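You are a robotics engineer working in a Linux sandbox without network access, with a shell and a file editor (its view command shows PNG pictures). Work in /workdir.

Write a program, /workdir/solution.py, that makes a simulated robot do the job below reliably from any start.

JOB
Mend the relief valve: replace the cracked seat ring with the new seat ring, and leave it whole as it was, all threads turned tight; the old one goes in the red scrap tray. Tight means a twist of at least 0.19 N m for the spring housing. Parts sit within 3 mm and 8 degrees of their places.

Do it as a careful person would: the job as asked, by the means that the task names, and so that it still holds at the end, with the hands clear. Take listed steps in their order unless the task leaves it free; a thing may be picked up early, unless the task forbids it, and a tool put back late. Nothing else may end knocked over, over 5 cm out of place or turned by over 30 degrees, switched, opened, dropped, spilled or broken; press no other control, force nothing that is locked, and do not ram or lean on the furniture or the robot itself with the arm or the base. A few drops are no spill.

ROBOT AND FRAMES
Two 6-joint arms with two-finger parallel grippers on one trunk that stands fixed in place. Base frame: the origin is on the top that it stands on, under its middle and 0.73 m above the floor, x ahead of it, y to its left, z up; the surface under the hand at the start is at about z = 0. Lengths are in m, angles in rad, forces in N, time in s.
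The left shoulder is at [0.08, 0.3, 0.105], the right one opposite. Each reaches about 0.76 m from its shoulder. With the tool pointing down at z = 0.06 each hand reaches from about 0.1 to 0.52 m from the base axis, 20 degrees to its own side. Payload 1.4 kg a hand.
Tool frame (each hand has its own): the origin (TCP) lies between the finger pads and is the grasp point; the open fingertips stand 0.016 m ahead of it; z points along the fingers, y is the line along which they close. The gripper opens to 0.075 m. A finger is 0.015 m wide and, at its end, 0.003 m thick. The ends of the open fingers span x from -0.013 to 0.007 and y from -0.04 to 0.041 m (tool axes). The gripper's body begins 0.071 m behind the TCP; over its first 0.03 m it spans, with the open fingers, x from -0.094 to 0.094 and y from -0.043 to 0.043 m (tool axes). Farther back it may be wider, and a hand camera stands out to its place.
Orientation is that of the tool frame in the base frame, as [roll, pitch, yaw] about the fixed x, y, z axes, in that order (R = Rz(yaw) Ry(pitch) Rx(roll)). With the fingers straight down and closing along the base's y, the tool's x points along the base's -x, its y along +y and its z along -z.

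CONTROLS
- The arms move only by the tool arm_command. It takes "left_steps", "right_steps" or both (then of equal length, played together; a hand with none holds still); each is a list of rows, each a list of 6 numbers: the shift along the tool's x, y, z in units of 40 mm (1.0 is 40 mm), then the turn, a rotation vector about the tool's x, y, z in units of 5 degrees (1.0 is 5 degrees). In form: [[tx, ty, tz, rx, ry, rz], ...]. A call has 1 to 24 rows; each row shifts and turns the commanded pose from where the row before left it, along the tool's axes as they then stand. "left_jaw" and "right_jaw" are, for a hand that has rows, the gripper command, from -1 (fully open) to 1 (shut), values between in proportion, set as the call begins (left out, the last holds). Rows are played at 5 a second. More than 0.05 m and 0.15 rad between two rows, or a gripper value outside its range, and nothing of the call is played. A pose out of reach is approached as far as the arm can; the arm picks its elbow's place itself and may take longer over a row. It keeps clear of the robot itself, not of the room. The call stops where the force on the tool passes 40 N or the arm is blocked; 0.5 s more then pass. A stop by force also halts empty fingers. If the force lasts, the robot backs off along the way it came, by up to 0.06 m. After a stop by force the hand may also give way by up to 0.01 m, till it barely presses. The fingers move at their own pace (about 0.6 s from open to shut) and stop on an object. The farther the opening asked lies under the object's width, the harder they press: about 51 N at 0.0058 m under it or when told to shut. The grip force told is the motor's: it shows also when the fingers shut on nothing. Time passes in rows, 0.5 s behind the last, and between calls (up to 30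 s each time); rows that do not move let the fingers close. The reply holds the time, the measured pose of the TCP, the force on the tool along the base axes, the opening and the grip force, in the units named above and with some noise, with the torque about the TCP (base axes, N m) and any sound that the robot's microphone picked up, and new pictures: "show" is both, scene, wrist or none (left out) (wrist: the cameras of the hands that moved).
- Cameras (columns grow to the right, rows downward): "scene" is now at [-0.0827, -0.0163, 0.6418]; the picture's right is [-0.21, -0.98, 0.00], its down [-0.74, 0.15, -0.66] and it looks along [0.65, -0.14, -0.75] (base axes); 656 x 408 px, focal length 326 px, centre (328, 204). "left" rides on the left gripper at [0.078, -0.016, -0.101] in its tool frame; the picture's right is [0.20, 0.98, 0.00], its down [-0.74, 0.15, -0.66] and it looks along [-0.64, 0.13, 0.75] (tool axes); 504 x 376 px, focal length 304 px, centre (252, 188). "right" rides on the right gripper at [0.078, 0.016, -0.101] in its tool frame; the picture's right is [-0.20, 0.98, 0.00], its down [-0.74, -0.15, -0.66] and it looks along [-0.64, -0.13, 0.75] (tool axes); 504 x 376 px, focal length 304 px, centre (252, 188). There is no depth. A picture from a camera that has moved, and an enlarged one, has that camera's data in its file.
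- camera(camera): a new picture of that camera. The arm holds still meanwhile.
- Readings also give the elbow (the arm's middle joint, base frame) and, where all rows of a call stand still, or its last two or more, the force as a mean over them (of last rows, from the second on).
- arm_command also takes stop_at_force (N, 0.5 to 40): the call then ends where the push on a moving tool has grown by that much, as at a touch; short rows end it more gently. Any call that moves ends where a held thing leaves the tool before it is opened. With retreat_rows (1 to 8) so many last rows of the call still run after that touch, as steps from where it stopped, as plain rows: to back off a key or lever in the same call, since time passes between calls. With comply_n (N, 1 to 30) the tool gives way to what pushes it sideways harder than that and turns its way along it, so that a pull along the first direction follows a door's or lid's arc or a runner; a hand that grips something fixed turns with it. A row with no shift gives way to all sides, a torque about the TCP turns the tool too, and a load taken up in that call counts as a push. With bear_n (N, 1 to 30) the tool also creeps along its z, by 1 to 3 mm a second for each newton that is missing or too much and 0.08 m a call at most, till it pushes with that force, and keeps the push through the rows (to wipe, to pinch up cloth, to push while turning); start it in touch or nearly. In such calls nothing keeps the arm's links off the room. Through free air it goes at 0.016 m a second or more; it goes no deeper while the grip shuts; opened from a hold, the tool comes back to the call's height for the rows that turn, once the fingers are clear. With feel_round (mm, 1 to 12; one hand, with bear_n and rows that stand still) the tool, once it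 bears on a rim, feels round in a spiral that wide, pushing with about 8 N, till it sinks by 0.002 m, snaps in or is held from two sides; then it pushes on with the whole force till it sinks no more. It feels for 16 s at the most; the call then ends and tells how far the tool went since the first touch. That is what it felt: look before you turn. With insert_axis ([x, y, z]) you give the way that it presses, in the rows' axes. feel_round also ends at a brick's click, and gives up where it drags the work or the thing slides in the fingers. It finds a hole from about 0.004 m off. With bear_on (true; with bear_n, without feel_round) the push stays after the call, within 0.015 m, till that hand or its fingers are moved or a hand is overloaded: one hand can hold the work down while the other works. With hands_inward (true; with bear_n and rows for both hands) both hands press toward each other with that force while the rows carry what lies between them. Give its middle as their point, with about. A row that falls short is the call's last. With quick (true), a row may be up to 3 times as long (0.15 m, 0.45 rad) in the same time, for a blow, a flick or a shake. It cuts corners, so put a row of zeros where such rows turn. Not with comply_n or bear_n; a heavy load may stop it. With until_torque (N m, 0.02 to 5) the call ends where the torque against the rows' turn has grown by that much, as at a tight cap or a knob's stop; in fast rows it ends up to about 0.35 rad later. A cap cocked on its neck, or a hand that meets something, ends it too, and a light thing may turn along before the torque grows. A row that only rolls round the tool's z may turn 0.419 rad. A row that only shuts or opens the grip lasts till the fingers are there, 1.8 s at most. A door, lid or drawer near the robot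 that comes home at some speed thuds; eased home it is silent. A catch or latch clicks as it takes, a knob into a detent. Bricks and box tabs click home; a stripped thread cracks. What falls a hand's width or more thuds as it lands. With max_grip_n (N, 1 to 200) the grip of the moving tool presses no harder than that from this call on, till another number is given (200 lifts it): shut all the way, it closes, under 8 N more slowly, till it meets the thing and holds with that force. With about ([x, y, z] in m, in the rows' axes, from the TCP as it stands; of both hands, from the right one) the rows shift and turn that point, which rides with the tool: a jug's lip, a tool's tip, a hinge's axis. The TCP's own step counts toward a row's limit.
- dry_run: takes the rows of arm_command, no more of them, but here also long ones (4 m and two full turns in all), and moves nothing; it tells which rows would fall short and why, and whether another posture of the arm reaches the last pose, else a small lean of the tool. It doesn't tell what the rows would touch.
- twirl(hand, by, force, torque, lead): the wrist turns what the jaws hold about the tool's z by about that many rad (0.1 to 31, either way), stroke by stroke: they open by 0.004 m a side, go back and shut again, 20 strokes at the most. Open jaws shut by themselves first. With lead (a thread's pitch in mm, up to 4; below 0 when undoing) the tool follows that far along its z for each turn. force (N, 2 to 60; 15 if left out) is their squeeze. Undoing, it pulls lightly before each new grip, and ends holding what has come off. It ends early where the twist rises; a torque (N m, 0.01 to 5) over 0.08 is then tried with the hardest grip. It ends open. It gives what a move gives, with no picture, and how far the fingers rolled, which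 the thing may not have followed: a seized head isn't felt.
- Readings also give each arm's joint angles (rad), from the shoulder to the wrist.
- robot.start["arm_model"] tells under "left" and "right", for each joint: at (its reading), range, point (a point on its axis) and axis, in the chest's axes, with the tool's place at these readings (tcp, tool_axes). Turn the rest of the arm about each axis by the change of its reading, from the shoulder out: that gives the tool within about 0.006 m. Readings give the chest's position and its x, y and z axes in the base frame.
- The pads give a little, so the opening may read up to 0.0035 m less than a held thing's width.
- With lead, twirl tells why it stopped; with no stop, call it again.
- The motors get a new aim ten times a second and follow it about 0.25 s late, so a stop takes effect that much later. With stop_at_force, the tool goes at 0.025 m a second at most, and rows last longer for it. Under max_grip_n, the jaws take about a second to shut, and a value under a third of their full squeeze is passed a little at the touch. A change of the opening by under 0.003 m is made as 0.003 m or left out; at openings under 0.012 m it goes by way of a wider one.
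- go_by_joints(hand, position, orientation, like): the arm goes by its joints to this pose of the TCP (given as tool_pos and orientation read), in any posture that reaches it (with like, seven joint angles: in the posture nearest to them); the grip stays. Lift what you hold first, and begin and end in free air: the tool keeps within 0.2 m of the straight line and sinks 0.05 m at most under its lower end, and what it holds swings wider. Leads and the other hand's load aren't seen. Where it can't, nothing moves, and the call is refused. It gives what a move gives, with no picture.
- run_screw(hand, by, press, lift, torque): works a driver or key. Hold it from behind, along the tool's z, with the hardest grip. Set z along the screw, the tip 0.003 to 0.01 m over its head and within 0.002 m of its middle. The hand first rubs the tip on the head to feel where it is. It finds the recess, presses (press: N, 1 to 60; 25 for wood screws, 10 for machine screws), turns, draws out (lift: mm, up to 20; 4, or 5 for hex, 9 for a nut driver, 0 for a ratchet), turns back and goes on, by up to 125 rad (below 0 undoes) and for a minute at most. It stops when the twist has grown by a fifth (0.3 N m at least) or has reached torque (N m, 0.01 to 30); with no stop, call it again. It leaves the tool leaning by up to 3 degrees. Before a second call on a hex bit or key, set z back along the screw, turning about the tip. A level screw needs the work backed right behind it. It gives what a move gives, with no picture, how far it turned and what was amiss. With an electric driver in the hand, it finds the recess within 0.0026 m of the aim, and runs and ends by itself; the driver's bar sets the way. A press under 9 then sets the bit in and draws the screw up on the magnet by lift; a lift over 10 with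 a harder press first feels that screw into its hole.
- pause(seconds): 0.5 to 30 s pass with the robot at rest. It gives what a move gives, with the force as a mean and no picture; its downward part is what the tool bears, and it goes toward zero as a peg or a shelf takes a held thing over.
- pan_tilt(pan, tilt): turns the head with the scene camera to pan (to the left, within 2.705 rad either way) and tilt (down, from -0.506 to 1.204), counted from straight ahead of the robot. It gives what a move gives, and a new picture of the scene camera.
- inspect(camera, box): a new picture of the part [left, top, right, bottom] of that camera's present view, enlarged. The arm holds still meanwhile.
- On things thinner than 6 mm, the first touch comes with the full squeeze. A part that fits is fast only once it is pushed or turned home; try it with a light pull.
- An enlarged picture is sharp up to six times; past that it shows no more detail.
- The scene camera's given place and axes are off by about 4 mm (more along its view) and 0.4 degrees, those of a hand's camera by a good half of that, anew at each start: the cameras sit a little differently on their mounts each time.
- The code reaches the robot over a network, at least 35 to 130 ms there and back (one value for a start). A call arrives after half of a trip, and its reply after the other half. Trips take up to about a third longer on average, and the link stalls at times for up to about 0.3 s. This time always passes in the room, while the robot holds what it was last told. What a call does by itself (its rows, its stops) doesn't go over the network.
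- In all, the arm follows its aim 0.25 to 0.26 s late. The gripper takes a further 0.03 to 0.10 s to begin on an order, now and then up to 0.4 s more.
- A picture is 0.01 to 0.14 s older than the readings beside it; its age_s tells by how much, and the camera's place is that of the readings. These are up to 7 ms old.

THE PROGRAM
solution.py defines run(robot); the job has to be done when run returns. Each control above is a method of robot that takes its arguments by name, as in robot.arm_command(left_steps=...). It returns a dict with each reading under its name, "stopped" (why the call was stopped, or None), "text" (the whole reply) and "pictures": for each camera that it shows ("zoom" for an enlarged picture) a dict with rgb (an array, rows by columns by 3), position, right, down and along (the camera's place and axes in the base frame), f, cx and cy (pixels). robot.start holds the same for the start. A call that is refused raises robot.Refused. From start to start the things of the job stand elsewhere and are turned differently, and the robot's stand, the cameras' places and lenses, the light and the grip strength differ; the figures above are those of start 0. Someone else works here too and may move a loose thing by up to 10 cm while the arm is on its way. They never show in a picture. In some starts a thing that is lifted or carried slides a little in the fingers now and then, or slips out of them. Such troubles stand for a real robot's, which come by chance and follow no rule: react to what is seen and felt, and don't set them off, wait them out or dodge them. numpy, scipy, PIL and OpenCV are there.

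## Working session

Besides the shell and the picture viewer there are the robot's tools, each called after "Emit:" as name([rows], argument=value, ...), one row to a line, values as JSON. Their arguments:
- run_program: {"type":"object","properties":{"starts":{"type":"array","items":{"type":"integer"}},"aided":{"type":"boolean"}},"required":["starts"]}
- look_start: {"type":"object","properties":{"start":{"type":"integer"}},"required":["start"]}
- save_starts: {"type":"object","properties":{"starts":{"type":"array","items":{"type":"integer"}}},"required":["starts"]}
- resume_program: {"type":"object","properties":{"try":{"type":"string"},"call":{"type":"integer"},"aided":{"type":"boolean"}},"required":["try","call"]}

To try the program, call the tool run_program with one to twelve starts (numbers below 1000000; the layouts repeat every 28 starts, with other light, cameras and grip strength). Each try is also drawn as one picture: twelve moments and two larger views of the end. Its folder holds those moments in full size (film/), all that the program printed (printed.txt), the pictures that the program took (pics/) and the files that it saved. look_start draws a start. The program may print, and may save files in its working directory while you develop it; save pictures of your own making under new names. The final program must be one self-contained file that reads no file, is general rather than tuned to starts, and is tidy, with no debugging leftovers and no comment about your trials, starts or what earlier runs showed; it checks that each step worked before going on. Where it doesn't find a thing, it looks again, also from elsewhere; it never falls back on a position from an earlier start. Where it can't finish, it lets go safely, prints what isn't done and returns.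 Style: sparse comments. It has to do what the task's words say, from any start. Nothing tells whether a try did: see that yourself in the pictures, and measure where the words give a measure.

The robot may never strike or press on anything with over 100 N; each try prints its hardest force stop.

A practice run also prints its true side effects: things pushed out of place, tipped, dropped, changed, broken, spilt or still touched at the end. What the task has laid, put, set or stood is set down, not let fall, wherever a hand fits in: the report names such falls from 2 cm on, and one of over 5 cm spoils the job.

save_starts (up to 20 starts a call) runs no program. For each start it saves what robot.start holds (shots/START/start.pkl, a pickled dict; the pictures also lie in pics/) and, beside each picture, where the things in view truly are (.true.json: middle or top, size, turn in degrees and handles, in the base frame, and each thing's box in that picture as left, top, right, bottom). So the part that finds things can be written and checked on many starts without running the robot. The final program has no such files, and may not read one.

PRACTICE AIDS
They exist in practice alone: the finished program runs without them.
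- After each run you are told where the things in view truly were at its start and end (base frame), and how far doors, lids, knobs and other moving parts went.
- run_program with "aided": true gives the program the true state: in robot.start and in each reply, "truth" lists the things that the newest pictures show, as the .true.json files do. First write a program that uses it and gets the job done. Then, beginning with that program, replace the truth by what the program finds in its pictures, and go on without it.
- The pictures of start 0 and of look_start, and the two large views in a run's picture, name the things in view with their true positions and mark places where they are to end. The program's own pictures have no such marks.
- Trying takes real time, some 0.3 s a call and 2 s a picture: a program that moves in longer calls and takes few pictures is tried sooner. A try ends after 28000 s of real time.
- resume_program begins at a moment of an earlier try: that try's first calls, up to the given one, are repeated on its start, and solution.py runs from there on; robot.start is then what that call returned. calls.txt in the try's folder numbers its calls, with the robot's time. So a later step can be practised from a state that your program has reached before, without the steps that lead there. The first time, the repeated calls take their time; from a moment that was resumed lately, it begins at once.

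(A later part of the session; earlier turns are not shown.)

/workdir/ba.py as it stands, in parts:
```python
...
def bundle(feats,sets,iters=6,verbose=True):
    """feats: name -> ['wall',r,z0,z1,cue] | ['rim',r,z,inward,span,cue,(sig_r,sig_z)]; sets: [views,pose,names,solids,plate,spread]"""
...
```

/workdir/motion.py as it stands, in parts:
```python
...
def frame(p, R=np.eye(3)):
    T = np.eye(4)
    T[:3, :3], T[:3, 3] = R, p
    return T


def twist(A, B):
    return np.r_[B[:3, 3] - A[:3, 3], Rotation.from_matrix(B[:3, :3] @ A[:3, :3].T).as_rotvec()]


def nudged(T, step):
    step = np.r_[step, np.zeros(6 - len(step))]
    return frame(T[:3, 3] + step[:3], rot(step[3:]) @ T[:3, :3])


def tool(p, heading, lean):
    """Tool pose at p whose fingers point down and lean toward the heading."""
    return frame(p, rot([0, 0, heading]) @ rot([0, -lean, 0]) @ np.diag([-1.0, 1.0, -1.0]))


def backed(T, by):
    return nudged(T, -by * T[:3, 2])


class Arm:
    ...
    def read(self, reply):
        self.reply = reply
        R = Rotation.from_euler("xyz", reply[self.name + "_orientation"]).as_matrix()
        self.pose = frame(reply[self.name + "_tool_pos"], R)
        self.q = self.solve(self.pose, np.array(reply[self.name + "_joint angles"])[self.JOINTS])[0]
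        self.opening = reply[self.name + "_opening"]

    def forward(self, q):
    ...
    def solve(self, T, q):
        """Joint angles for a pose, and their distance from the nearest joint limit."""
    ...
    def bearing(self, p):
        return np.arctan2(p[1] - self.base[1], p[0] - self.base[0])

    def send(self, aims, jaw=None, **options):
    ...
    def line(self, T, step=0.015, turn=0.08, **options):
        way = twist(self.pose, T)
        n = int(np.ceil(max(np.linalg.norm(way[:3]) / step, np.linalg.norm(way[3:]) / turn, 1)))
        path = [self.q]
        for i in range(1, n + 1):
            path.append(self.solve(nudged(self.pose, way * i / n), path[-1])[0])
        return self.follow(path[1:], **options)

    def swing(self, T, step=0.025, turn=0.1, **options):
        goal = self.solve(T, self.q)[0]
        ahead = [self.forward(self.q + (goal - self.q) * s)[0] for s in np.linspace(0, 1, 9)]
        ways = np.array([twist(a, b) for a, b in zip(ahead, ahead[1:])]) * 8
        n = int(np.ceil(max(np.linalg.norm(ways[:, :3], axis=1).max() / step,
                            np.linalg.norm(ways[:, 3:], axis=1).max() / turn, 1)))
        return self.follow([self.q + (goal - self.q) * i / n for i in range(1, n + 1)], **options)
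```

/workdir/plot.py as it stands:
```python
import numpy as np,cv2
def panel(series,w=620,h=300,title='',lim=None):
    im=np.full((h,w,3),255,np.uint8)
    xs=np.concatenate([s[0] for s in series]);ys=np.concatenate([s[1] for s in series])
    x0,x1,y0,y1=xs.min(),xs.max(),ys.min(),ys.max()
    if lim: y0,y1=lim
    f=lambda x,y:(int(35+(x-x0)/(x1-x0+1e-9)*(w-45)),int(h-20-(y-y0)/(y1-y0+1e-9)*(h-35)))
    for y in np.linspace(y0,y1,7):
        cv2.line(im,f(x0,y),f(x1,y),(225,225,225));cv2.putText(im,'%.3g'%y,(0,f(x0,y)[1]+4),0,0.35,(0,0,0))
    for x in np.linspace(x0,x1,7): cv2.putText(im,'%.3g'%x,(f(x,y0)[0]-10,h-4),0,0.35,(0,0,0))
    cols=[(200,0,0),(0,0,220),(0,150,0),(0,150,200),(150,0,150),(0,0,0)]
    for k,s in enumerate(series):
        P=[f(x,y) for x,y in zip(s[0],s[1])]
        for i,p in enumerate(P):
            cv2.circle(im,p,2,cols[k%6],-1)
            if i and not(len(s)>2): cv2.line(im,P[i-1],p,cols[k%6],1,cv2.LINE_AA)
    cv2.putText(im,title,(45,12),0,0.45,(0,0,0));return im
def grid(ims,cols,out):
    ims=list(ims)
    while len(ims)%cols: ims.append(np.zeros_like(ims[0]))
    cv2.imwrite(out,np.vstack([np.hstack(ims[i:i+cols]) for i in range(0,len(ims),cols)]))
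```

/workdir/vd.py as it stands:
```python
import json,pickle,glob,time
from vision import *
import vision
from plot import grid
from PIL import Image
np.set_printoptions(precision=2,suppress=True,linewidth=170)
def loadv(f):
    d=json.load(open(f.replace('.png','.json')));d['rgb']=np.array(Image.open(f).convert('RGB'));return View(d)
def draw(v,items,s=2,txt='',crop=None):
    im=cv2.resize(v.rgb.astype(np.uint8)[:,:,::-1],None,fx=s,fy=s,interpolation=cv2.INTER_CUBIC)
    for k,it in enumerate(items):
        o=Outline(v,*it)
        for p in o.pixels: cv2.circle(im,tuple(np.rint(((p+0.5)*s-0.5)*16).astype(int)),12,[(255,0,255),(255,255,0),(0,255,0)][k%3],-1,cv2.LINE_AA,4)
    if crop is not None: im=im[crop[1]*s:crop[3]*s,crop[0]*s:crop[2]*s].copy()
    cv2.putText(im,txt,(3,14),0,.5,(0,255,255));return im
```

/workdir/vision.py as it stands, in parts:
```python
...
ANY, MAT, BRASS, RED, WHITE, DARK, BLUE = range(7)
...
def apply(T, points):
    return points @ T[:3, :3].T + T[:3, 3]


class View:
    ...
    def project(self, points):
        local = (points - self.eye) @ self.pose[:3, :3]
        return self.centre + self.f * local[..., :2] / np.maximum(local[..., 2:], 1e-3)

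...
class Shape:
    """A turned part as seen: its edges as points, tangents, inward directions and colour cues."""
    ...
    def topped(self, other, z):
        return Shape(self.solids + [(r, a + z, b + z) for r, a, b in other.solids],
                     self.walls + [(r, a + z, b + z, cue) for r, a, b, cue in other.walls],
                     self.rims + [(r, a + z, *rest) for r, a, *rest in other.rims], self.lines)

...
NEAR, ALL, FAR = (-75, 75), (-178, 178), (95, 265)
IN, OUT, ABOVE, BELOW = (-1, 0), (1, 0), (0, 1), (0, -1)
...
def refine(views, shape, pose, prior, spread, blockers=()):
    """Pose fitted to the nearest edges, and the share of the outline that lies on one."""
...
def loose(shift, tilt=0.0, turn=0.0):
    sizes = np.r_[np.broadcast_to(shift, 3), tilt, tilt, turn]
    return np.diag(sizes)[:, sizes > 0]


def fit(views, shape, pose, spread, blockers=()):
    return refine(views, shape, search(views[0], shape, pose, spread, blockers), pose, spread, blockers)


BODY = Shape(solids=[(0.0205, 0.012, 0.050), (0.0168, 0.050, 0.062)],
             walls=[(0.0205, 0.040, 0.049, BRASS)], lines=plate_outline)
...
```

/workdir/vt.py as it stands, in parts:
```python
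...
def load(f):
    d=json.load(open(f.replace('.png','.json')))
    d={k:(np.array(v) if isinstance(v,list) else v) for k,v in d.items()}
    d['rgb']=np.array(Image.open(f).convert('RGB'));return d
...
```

View /workdir/tmp/m2.png

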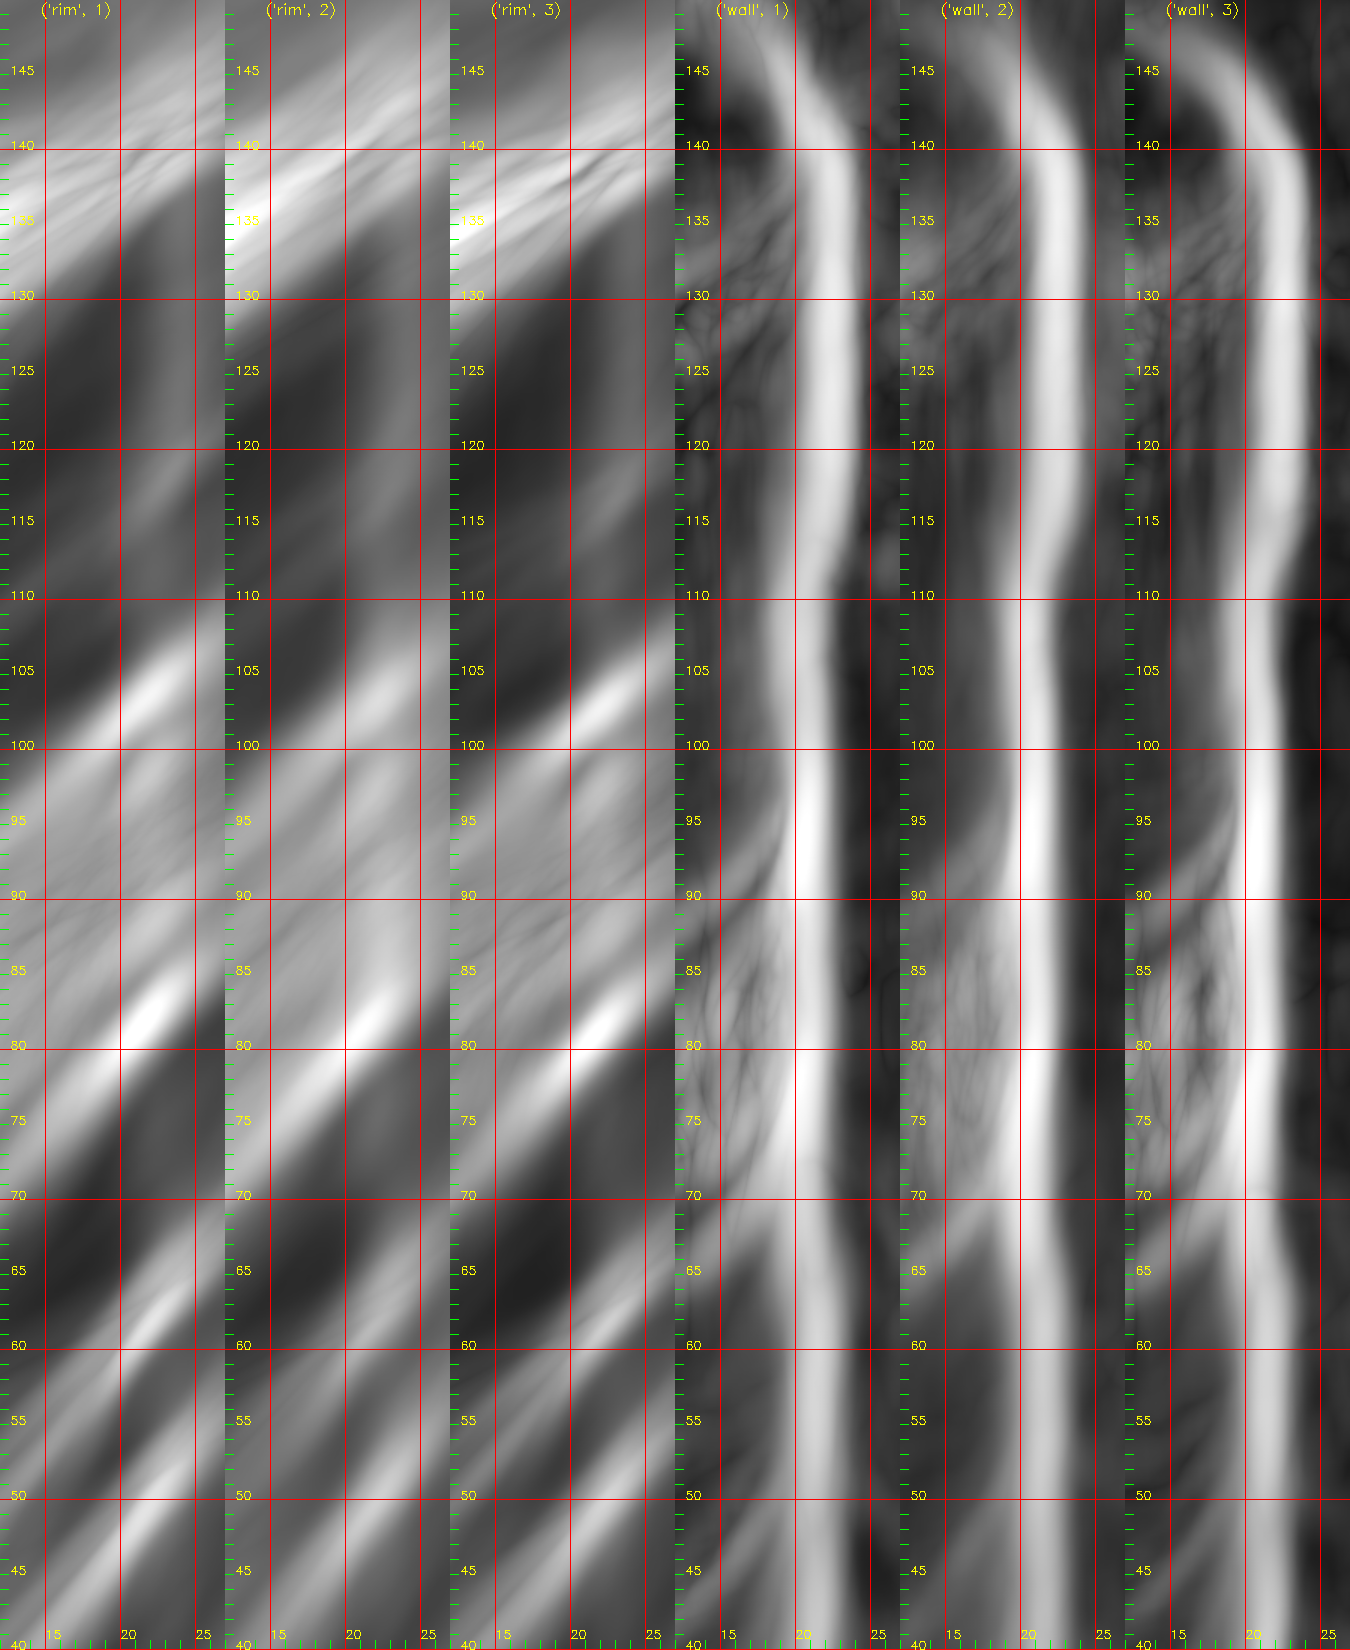

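```bash
cd /workdir && python - <<'E'
from ba import *
m=1e-3
F=dict(collar=['wall',21.4*m,42*m,61*m,BRASS],tube1=['wall',20.6*m,68*m,79*m,BRASS],band=['wall',20.8*m,82*m,101*m,RED],tube2=['wall',20.6*m,104*m,111*m,BRASS],knurl=['wall',22.3*m,119*m,136*m,BRASS],
 b0=['rim',20.8*m,80.5*m,ABOVE,NEAR,RED],b1=['rim',20.8*m,102.5*m,BELOW,NEAR,RED],top=['rim',21*m,140*m,IN,(115,245),BRASS])
sol=[(21.2*m,12*m,62*m),(20.4*m,62*m,117*m),(22*m,117*m,137*m)]
sets=[];meta=[]
for s in (1,3,2,0):
    V,am,log=pickle.load(open(f'runs/012_start{s}/log.pkl','rb'))
    for l in log:
        sets.append([[View(l[4])],frame([V[0],V[1],0]),list(F),sol,True,loose(0.012,0.04,0.04)]);meta.append((s,l[0],l[1],l[2],l[3],V,am))
build=bundle(F,[],1,False)
for S in sets: S[1]=fit(S[0],build(S)[0],S[1],S[5])[0]
build=bundle(F,sets,3)
pickle.dump([(m_,S[1],S[0][0].pose) for m_,S in zip(meta,sets)],open('tmp/fits.pkl','wb'))
for m_,S in zip(meta,sets):
    if m_[0] in(2,): print(m_[:3],twist(frame([*m_[5][:2],0]),S[1])*1e3)
E
```

```text
collar     r 20.89 z 42.00  sd 0.04 1.00  n 2392 support 0.89 rms 0.55
tube1      r 20.27 z 68.00  sd 0.05 1.00  n 1472 support 0.90 rms 0.23
band       r 20.70 z 82.00  sd 0.04 1.00  n 2392 support 0.98 rms 0.30
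tube2      r 20.19 z 104.00  sd 0.06 1.00  n 896 support 0.95 rms 0.21
knurl      r 22.12 z 119.00  sd 0.05 1.00  n 2208 support 0.94 rms 0.17
b0         r 20.73 z 80.72  sd 0.08 0.27  n 3312 support 1.00 rms 0.15
b1         r 19.89 z 101.47  sd 0.13 0.30  n 3312 support 0.82 rms 0.28
top        r 19.98 z 141.30  sd 0.21 0.22  n 2760 support 0.95 rms 0.25
plate support 0.93 mean 0.00 rms 0.29
(2, 'left', 0) [ -9.15 -12.42   2.22 -49.54  26.66 -28.31]
(2, 'left', 100) [ -7.5  -11.19   2.08 -49.35  25.73 -26.41]
(2, 'left', 101) [ -8.62 -11.88   2.5  -47.82  23.93 -21.45]
(2, 'left', 102) [ -9.   -11.83   2.47 -47.38  25.33 -25.41]
(2, 'left', 103) [ -7.94 -11.19   1.73 -46.62  25.38 -19.82]
(2, 'left', 104) [ -8.6  -12.09   2.19 -47.95  25.72 -27.64]
(2, 'left', 105) [ -7.99 -11.45   1.67 -45.77  25.64 -20.01]
(2, 'left', 106) [ -8.9  -11.78   2.38 -47.44  25.5  -26.09]
(2, 'left', 107) [ -7.9  -11.23   2.1  -48.32  26.98 -23.79]
(2, 'left', 1) [ -8.47 -12.16   4.17 -40.18  18.48 -31.27]
(2, 'left', 2) [-12.56  -9.94  -1.05 -41.18  42.07 -29.09]
(2, 'left', 3) [ -4.47 -13.64   4.96 -54.31  13.54 -28.4 ]
(2, 'left', 4) [ -8.16 -11.39   1.74 -45.53  24.46 -22.43]
(2, 'left', 5) [-15.09  -7.86  -4.19 -41.57  54.99 -27.33]
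(2, 'left', 6) [ -3.2  -14.92   5.5  -58.28   7.79 -17.45]
(2, 'left', 7) [ -8.6  -11.78   6.19 -39.59  15.01 -37.63]
(2, 'left', 8) [ -9.52 -14.6    1.99 -43.35  22.87 -23.66]
(2, 'left', 9) [ -8.01 -10.07   0.6  -49.61  29.32  -8.91]
(2, 'left', 10) [ -7.67 -10.82   1.96 -47.9   26.42 -23.86]
(2, 'right', 0) [ -6.99  -5.8   -5.14   6.02  51.79 -32.62]
(2, 'right', 100) [ -5.42  -6.79  -5.27   3.92  48.71 -38.62]
(2, 'right', 101) [ -5.62  -7.03  -5.45   3.45  50.24 -30.64]
(2, 'right', 102) [ -4.83  -7.46  -5.86   4.82  51.51 -38.93]
(2, 'right', 103) [ -5.07  -7.61  -5.64   4.07  51.01 -39.68]
(2, 'right', 104) [ -5.27  -7.84  -5.18   5.39  51.22 -36.48]
(2, 'right', 105) [ -5.5   -7.56  -5.17   6.64  53.34 -38.66]
(2, 'right', 106) [ -5.29  -7.27  -5.35   6.25  52.27 -36.84]
(2, 'right', 107) [ -5.4   -6.99  -5.58   7.41  51.98 -36.32]
(2, 'right', 1) [ -5.8   -6.45  -7.12   8.8   58.5  -29.23]
(2, 'right', 2) [ -7.02  -4.37  -3.32   8.63  57.42 -42.57]
(2, 'right', 3) [ -3.78 -10.48  -6.02   0.19  45.69 -40.18]
(2, 'right', 4) [ -5.82  -6.64  -5.     4.9   49.5  -33.79]
(2, 'right', 5) [ -9.02  -1.69  -1.88   5.    61.05 -43.63]
(2, 'right', 6) [ -3.26 -12.37  -4.59  -1.16  38.71 -42.91]
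(2, 'right', 7) [ -6.34  -5.07  -8.76  11.53  56.88 -26.97]
(2, 'right', 8) [ -8.08  -7.94  -8.33   4.94  55.83 -38.02]
(2, 'right', 9) [ -5.82  -8.26  -2.6    2.62  48.36 -36.64]
(2, 'right', 10) [ -6.01  -6.76  -5.07   4.44  49.48 -35.91]
```

```bash
cd /workdir && python - <<'E'
from vd import *
import types
D=pickle.load(open('tmp/fits.pkl','rb'))
def adj(T):
    A=np.eye(6);p=T;A[:3,3:]=-np.array([[0,-p[2],p[1]],[p[2],0,-p[0]],[-p[1],p[0],0]]);return A
for s in (0,2,1,3):
  for hand in ('left','right'):
    L=[d for d in D if d[0][0]==s and d[0][1]==hand]
    st=pickle.load(open(f'shots/{s}/start.pkl','rb'));a=Arm(types.SimpleNamespace(start=st),hand)
    A=[];y=[]
    for (_,_,k,q,pose,V,am),T,cam in L:
        c=np.r_[V[:2],0.07];T0=frame(c);T=T@frame([0,0,0.07])
        J=adj(c-pose[:3,3])@a.forward(q)[1]
        R=pose[:3,:3];M=adj(c-cam[:3,3])@np.block([[R,0*R],[0*R,R]])
        A.append(np.hstack([J,M]));y.append(twist(T,T0))
    A=np.array(A);y=np.array(y);w=1/np.array([.5,.5,.5,3,3,5])*1e3;sig=np.array([.03]*6+[.0025]*3+[.004]*3)
    Aw=(A*w[None,:,None]).reshape(-1,12);yw=(y*w).ravel()
    x=np.linalg.solve(Aw.T@Aw+np.diag(sig**-2.),Aw.T@yw)
    r=(y-A@x)*1e3
    print(s,hand,len(L),'x',x*1e3,'rms',r.std(0))
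    if s==2: 
        for l,rr in zip(L,r): print('     ',l[0][2],rr)
E
```

```text
0 left 19 x [  0.99  -2.02  -5.94 -12.57 -46.41 -40.34   3.42   0.76  -2.05  -7.81  -2.64   0.36] rms [0.7  0.59 0.93 1.99 2.03 3.58]
0 right 19 x [20.91  5.46 -8.79 -0.98 39.32  2.13  4.1   4.98 -4.69  9.72 -1.7  -1.28] rms [0.54 0.61 0.7  1.97 2.25 2.86]
2 left 19 x [11.31 10.22  7.28  3.04 57.51 14.9  -2.96 -2.91 -3.9  -2.32 -1.52  0.81] rms [0.73 0.49 0.96 1.34 3.14 4.96]
      0 [ 0.78  0.74 -0.02  2.88 -0.94  3.54]
      100 [-0.82 -0.45  0.23  2.41  0.04  2.09]
      101 [ 0.36  0.35 -0.27  1.05  2.16 -2.81]
      102 [ 0.61  0.31 -0.24  0.62  0.78  1.15]
      103 [-0.41 -0.27  0.58 -0.24  0.55 -4.44]
      104 [0.24 0.56 0.04 1.31 0.25 3.13]
      105 [-0.27  0.13  0.62 -1.    0.24 -4.4 ]
      106 [ 0.62  0.35 -0.14  0.76  0.53  1.68]
      107 [-0.6  -0.3   0.24  1.3  -0.88 -0.12]
      1 [ 0.92  0.17 -1.36 -1.07  0.96 -2.79]
      2 [ 0.57 -0.01 -0.79  0.59 -6.14  6.3 ]
      3 [ 0.01 -0.11  0.88  2.4   1.34  5.24]
      4 [-0.12 -0.06  0.42 -0.9   1.27 -2.59]
      5 [  0.35  -0.71  -0.46   2.71 -11.24  13.99]
      6 [ 1.39 -0.56  1.71  1.12  3.75  3.81]
      7 [ 0.87 -1.23 -2.85  3.14 -0.95 -2.15]
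      8 [-1.64  0.14  0.61 -0.94  0.23 -5.57]
      9 [-0.48 -0.49  1.15 -0.17  0.11 -8.03]
      10 [-0.74 -0.78  0.26  1.22 -0.74 -0.91]
2 right 19 x [ 25.22  -6.1   -1.4  -25.05  24.03 -26.04   2.73   3.7   -0.49   8.1    0.15  -1.69] rms [0.51 0.68 0.64 2.12 2.38 3.43]
      0 [ 1.13 -1.26 -0.21 -1.33 -0.24 -5.59]
      100 [-0.09 -0.52 -0.25  0.57  2.75  0.37]
      101 [-0.01 -0.45 -0.16  0.77  1.1  -7.93]
      102 [-0.88  0.22  0.37 -0.26 -0.04  0.41]
      103 [-0.59  0.38  0.26  0.57  0.44  1.08]
      104 [-0.4   0.74 -0.14 -0.6   0.2  -2.13]
      105 [-0.34  0.63 -0.13 -1.65 -1.83  0.21]
      106 [-0.45  0.35  0.1  -1.12 -0.78 -1.64]
      107 [-0.34  0.2   0.31 -2.16 -0.38 -1.92]
      1 [ 0.09  0.02  0.22 -2.86 -5.61 -0.86]
      2 [-0.46  0.56  0.13 -3.81  0.81  4.19]
      3 [-0.21 -0.35 -0.4   3.28 -3.65  1.44]
      4 [ 0.21 -0.53 -0.35 -0.27  2.01 -4.7 ]
      5 [ 0.56 -0.81  1.2  -3.29 -1.81  1.36]
      6 [-0.36 -0.89 -1.27  2.76 -4.52  0.57]
      7 [ 0.9  -0.59  0.6  -5.53 -3.86  3.23]
      8 [-0.46  1.44  1.34  0.52 -3.49  3.66]
      9 [ 0.4   0.83 -1.32  0.5   1.48 -7.8 ]
      10 [ 0.24 -0.38 -0.32  0.33  2.12 -2.21]
1 left 5 x [  1.36   1.38   6.93   0.18  -9.12 -40.1   -3.44  -0.41   0.11  -6.4    2.95   0.97] rms [0.23 0.31 0.5  2.32 1.15 1.68]
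1 right 3 x [  5.9   -2.37  -5.18 -26.39 -29.18  22.94   5.28   2.57  -0.57  -0.    -2.69  -0.16] rms [0.65 0.48 0.97 1.17 1.04 4.21]
3 left 5 x [-28.42  35.11 -11.38  44.48 -23.19 -24.04  -2.6    1.07   2.41   2.19   1.71   0.24] rms [0.76 0.43 1.23 1.03 2.25 1.64]
3 right 3 x [ -0.55   6.2    9.51  -6.74   2.35 -28.52  -2.55   2.92  -0.95   0.55   0.8   -1.58] rms [1.28 0.73 0.23 0.9  0.95 0.47]
```

```bash
cd /workdir && python - <<'E'
from vd import *
ims=[]
for s in range(8):
    for h in ('left','right'):
        im=cv2.imread(f'shots/{s}/pics/000_{h}.png')
        if h=='right': im=im[:,::-1]
        im=cv2.resize(im[100:230,110:400],None,fx=1.7,fy=1.7,interpolation=cv2.INTER_CUBIC);cv2.putText(im,f'{s}{h}',(3,14),0,.5,(0,255,255));ims.append(im)
grid(ims,4,'tmp/m.png')
for s in range(4):
  st=pickle.load(open(f'shots/{s}/start.pkl','rb'))
  for h in ('left','right'):
    T=frame(st[h+'_tool_pos'],Rotation.from_euler('xyz',st[h+'_orientation']).as_matrix())
    M=np.linalg.inv(T)@View(st['pictures'][h]).pose;print(h,M[:3,3]*1e3,Rotation.from_matrix(M[:3,:3]).as_rotvec()*1e3)
E
```

```text
left [  77.97  -15.89 -100.51] [-600.37 -488.38 1306.01]
right [  78.66   16.34 -100.22] [-516.31 -632.72 1691.85]
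left [  77.66  -15.99 -100.7 ] [-598.51 -488.52 1305.01]
right [  78.08   17.14 -100.05] [-514.55 -632.81 1690.77]
left [  78.57  -15.99 -100.69] [-597.74 -486.4  1302.04]
right [  79.02   15.56 -100.05] [-513.73 -631.92 1688.31]
left [  78.46  -15.89 -100.5 ] [-600.51 -489.17 1303.9 ]
right [  79.06   15.54 -100.35] [-515.54 -632.19 1689.97]
```

View /workdir/tmp/m.png

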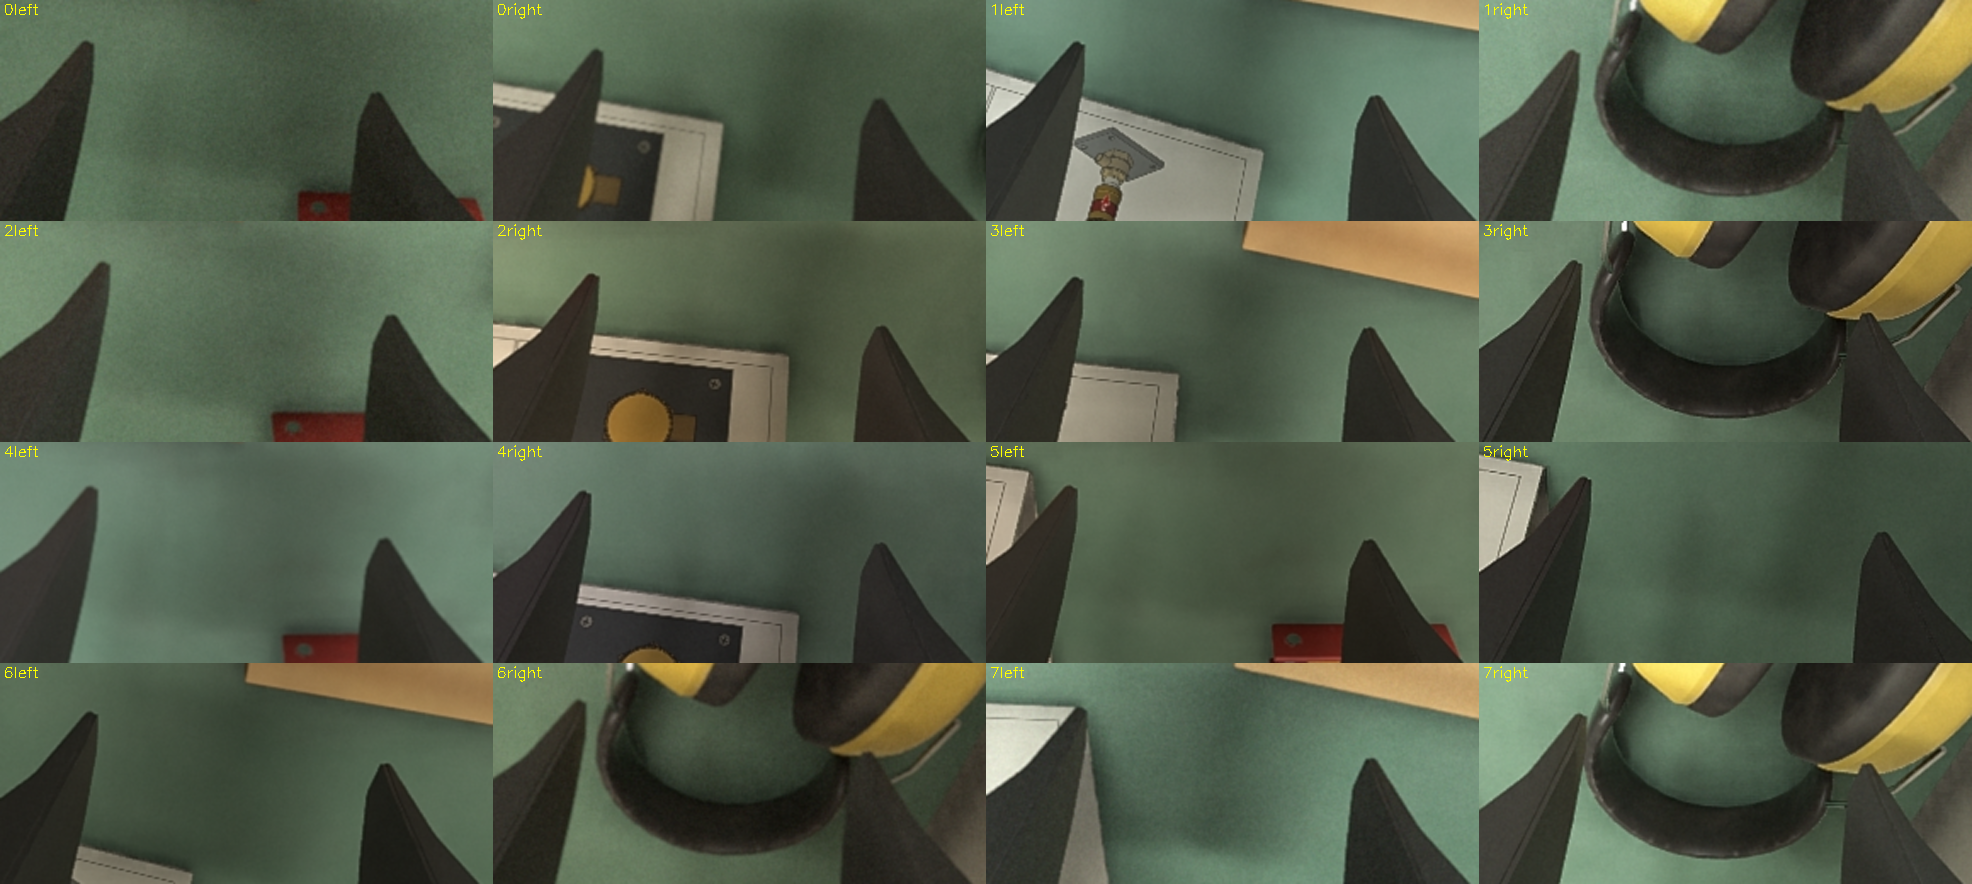

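```bash
cd /workdir && cat > solution.py <<'E'
import sys,pickle
sys.path.insert(0,'/workdir')
from motion import *
def run(robot):
    a=Arm(robot,'right')
    V=np.array([0.33,-0.02,0.02])
    T=backed(tool(V,a.bearing(V),0.3),0.19);T=nudged(T,0.05*T[:3,0])
    a.swing(T)
    log=[]
    def shot(tag):
        r=robot.inspect(camera='right',box=[126,0,378,188]);a.read(r)
        log.append((tag,a.aim,a.pose,np.array(a.reply['right_joint angles'])[a.JOINTS],r['pictures']['zoom']))
    shot('0')
    for b in ([140,95,200,140],[300,95,360,140],[110,90,230,180],[280,90,400,180]): robot.inspect(camera='right',box=b)
    q=a.aim_q.copy()
    for d,n in ((2e-3,16),(-2e-3,26),(4e-3,12),(-1e-3,4)):
        for i in range(n):
            q=q+d;a.send([a.forward(q)[0]]);shot('s')
    pickle.dump(log,open('log.pkl','wb'))
E
```

```text
(no output)
```

Emit:
run_program(starts=[5])

```text
start 5: the program crashed; ended at 3 s after 2 calls; force stops 0; side effects: none; picture: runs/016_start5/film.png
truly, at the start (base frame, m): new seat ring middle [0.251, -0.111, 0.006], turned 75.0 degrees; spring housing middle [0.33, -0.02, 0.097], turned -90.0 degrees; scrap top [0.317, -0.221, 0.004], turned -87.0 degrees; small parts board middle [0.34, 0.2, 0.015], turned -90.0 degrees; red scrap tray middle [0.317, -0.221, 0.018], turned -87.0 degrees; hex key set middle [0.54, 0.4, 0.014], turned -80.0 degrees; spring clamp middle [0.369, 0.5, 0.012], turned -20.0 degrees; ear defenders middle [0.42, -0.51, 0.041], turned -78.0 degrees; relief valve leaflet middle [0.549, 0.003, 0.133], turned -89.0 degrees
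truly, at the end (base frame, m): new seat ring middle [0.251, -0.111, 0.006], turned 75.0 degrees; spring housing middle [0.33, -0.02, 0.097], turned -90.0 degrees; scrap top [0.317, -0.221, 0.004], turned -87.0 degrees; small parts board middle [0.34, 0.2, 0.015], turned -90.0 degrees; hex key set middle [0.54, 0.4, 0.014], turned -80.0 degrees; red scrap tray middle [0.317, -0.221, 0.018], turned -87.0 degrees; spring clamp middle [0.369, 0.5, 0.012], turned -20.0 degrees; relief valve leaflet middle [0.549, 0.003, 0.133], turned -89.0 degrees; air silencer middle [0.35, 0.705, 0.044], turned -90.0 degrees
Traceback (most recent call last):
  File "solution.py", line 13, in run
    shot('0')
    ~~~~^^^^^
  File "solution.py", line 11, in shot
    r=robot.inspect(camera='right',box=[126,0,378,188]);a.read(r)
                                                        ~~~~~~^^^
  File "/workdir/motion.py", line 58, in read
    R = Rotation.from_euler("xyz", reply[self.name + "_orientation"]).as_matrix()
                                   ~~~~~^^^^^^^^^^^^^^^^^^^^^^^^^^^^
KeyError: 'right_orientation'
```

```bash
cd /workdir && sed -i "s/;a.read(r)$//" solution.py && sed -i "s/    shot('0')/    print(list(robot.camera(camera='right')),list(robot.inspect(camera='right',box=[126,0,378,188])));shot('0')/" solution.py
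```

```text
(no output)
```

Emit:
run_program(starts=[5])

```text
start 5: the program ran to its end; ended at 54 s after 124 calls; force stops 0; side effects: none; picture: runs/017_start5/film.png
truly, at the start (base frame, m): new seat ring middle [0.251, -0.111, 0.006], turned 75.0 degrees; spring housing middle [0.33, -0.02, 0.097], turned -90.0 degrees; scrap top [0.317, -0.221, 0.004], turned -87.0 degrees; small parts board middle [0.34, 0.2, 0.015], turned -90.0 degrees; red scrap tray middle [0.317, -0.221, 0.018], turned -87.0 degrees; hex key set middle [0.54, 0.4, 0.014], turned -80.0 degrees; spring clamp middle [0.369, 0.5, 0.012], turned -20.0 degrees; ear defenders middle [0.42, -0.51, 0.041], turned -78.0 degrees; relief valve leaflet middle [0.549, 0.003, 0.133], turned -89.0 degrees
truly, at the end (base frame, m): new seat ring middle [0.251, -0.111, 0.006], turned 75.0 degrees; spring housing middle [0.33, -0.02, 0.097], turned -90.0 degrees; scrap top [0.317, -0.221, 0.004], turned -87.0 degrees; small parts board middle [0.34, 0.2, 0.015], turned -90.0 degrees; hex key set middle [0.54, 0.4, 0.014], turned -80.0 degrees; red scrap tray middle [0.317, -0.221, 0.018], turned -87.0 degrees; spring clamp middle [0.369, 0.5, 0.012], turned -20.0 degrees; relief valve leaflet middle [0.549, 0.003, 0.133], turned -89.0 degrees; air silencer middle [0.35, 0.705, 0.044], turned -90.0 degrees
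['stopped', 'text', 'taken', 'pictures'] ['stopped', 'text', '2.00 times; it has an f, cx and cy of its own', 'pictures']
```

```bash
cd /workdir && python - <<'E'
s=open('vision.py').read()
s=s[:s.index('BODY = Shape')]+'''BODY = Shape(solids=[(0.0212, 0.012, 0.049)], walls=[(0.0213, 0.040, 0.049, BRASS)], lines=plate_outline)
HOUSING = Shape(solids=[(0.0212, 0, 0.012), (0.0203, 0.012, 0.067), (0.022, 0.067, 0.087)],
                walls=[(0.0213, 0.001, 0.011, BRASS), (0.0204, 0.018, 0.029, BRASS), (0.0207, 0.032, 0.051, RED),
                       (0.0204, 0.054, 0.061, BRASS), (0.0222, 0.069, 0.086, BRASS)],
                rims=[(0.0207, 0.0306, ABOVE, NEAR, RED), (0.0207, 0.0524, BELOW, NEAR, RED), (0.020, 0.0913, IN, (115, 245), BRASS)])
CLOSED = BODY.topped(HOUSING, 0.05)
'''
open('vision.py','w').write(s)
from vd import *
from plot import *
import types
L=pickle.load(open('runs/017_start5/log.pkl','rb'))
st=pickle.load(open(f'shots/5/start.pkl','rb'));a=Arm(types.SimpleNamespace(start=st),'right')
T0=frame([.33,-.02,0]);T=None;out=[];ims=[]
M=np.linalg.inv(L[0][2])@View(L[0][4]).pose
for tag,aim,pose,q,pic in L:
    v=View(pic)
    T,sup=fit([v],CLOSED,T0,loose(0.012,0.04,0.04)) if T is None else refine([v],CLOSED,T,T,loose(0.012,0.04,0.04))
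    if not out: Tref=T
    true=Tref@np.linalg.inv(T)@v.pose@np.linalg.inv(M)
    if not out: P0=true
    out.append([twist(P0,x) for x in (aim,pose,v.pose@np.linalg.inv(M),true)]+[a.solve(x,q)[0] for x in (aim,pose,v.pose@np.linalg.inv(M),true)]+[q])
    if len(out)==1: ims.append(draw(v,[(CLOSED,T)],2))
O=np.array(out)*1e3;n=np.arange(len(O))
print('tool-true',(O[:,1]-O[:,3]).std(0),'cam-true',(O[:,2]-O[:,3]).std(0),'tool-cam',(O[:,1]-O[:,2]).std(0))
grid([panel([(n,O[:,4,j]-O[:,k,j]) for k in (5,6,7,8)],w=900,title='joint %d lead: tool blue, cam red, true green, joints orange'%j,lim=(-21,21)) for j in range(6)],2,'tmp/m.png')
cv2.imwrite('tmp/m2.png',ims[0])
E
```

```text
tool-true [0.63 0.31 0.43 2.48 2.39 2.03] cam-true [0.62 0.28 0.43 2.58 2.43 2.04] tool-cam [0.19 0.17 0.19 1.02 0.69 0.77]
```

View /workdir/tmp/m.png

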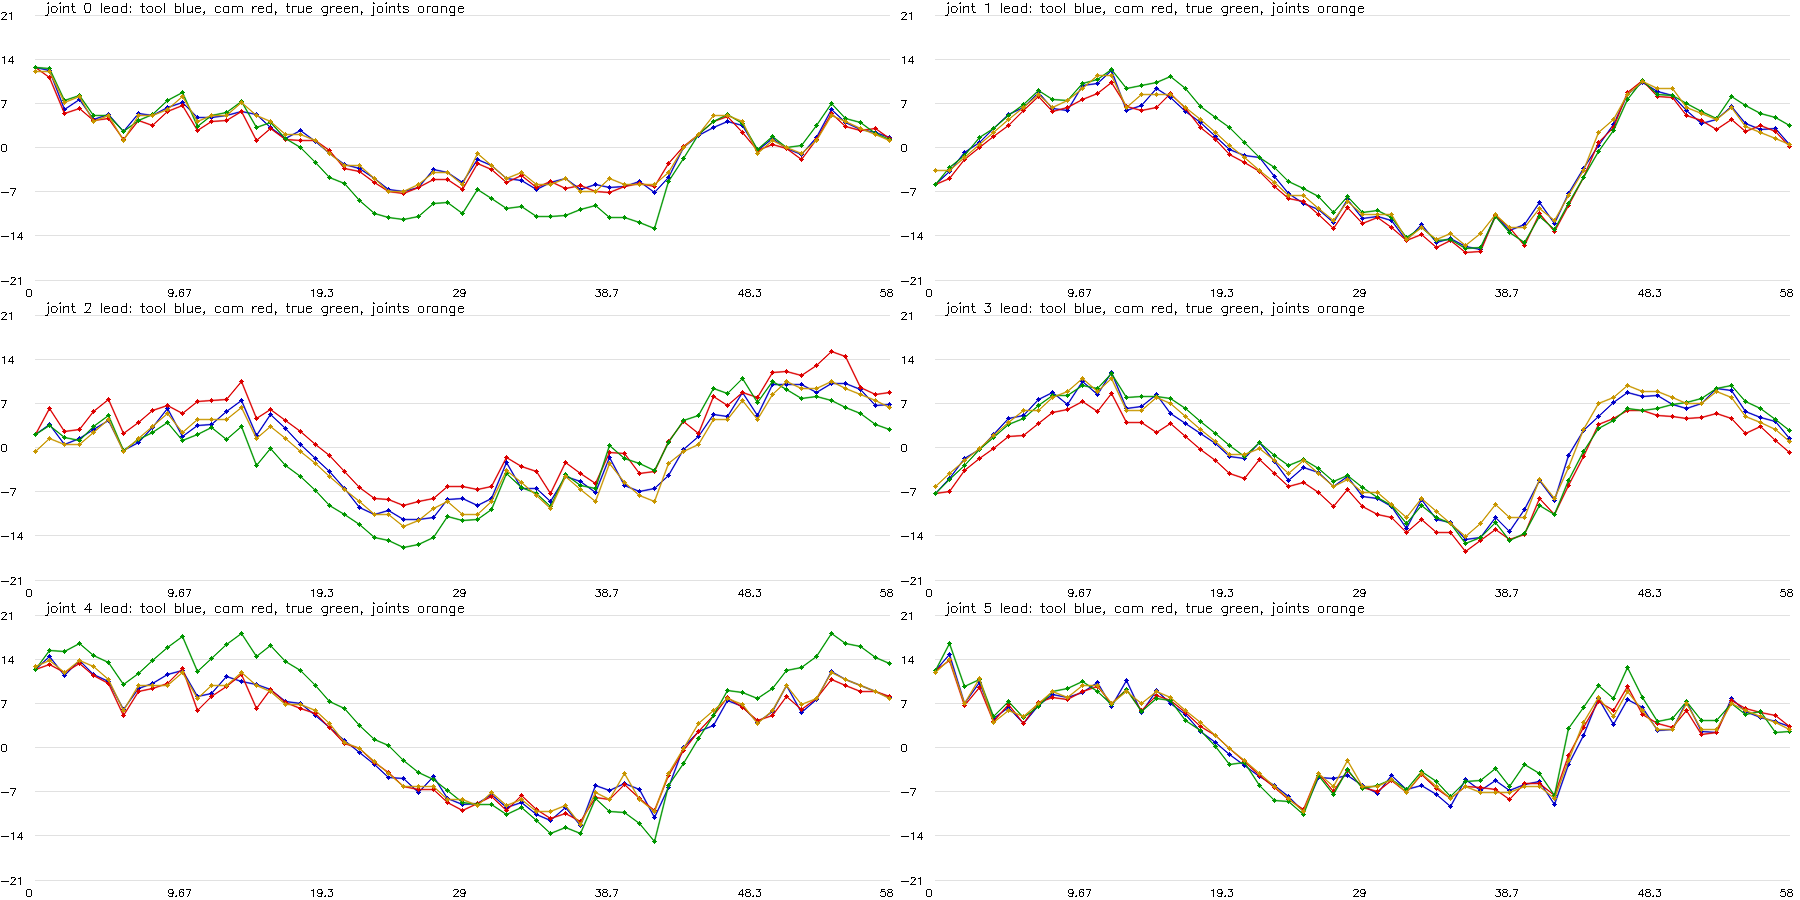

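View /workdir/tmp/m2.png

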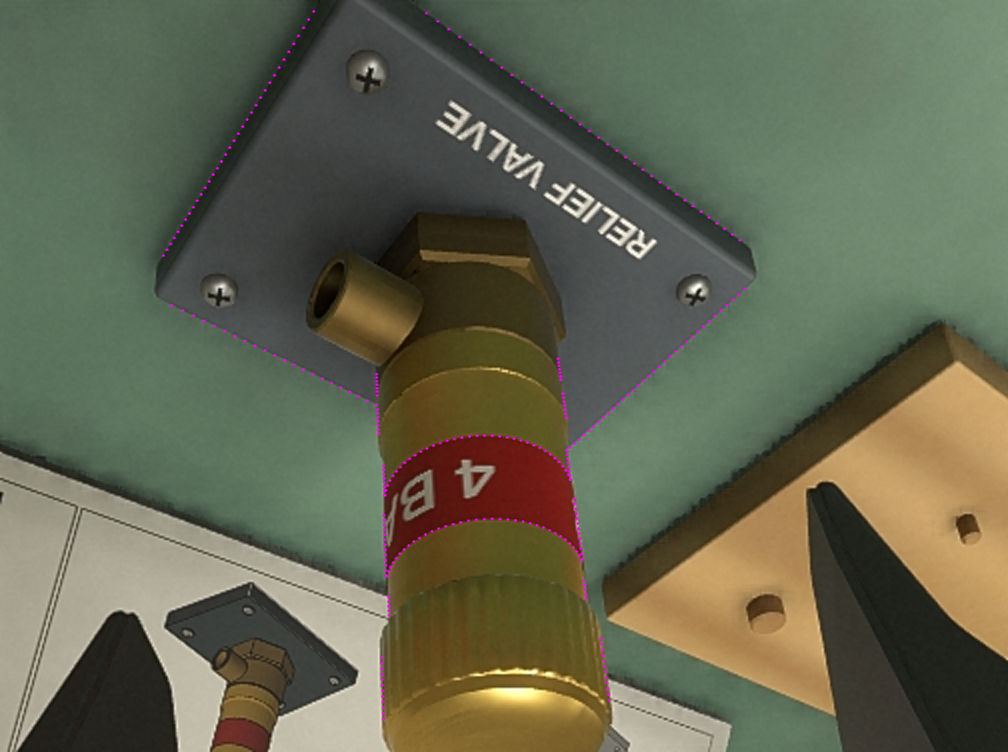

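```bash
cd /workdir && python - <<'E'
from vd import *
v=loadv('shots/3/pics/000_left.png')
st=pickle.load(open(f'shots/3/start.pkl','rb'));h='left'
T=frame(st[h+'_tool_pos'],Rotation.from_euler('xyz',st[h+'_orientation']).as_matrix())
ims=[]
for (x0,y0) in ((120,110),(300,140)):
    im=cv2.resize(v.rgb[y0:y0+70,x0:x0+70].astype(np.uint8)[:,:,::-1],None,fx=12,fy=12,interpolation=cv2.INTER_CUBIC)
    im=np.clip(im*1.6,0,255).astype(np.uint8)
    for k in range(0,70,5):
        cv2.line(im,(k*12+6,0),(k*12+6,840),(0,0,200));cv2.line(im,(0,k*12+6),(840,k*12+6),(0,0,200))
        cv2.putText(im,str(x0+k),(k*12+6,12),0,.4,(0,255,255));cv2.putText(im,str(y0+k),(0,k*12+6),0,.4,(0,255,255))
    ims.append(im)
grid(ims,2,'tmp/m.png')
print(v.project(apply(T,np.array([[0,-.0375,.016],[0,.0375,.016],[0,-.0375,0],[0,.0375,0]]))))
E
```

```text
[[168.49 138.11]
 [327.49 165.38]
 [160.37 159.17]
 [334.36 187.33]]
```

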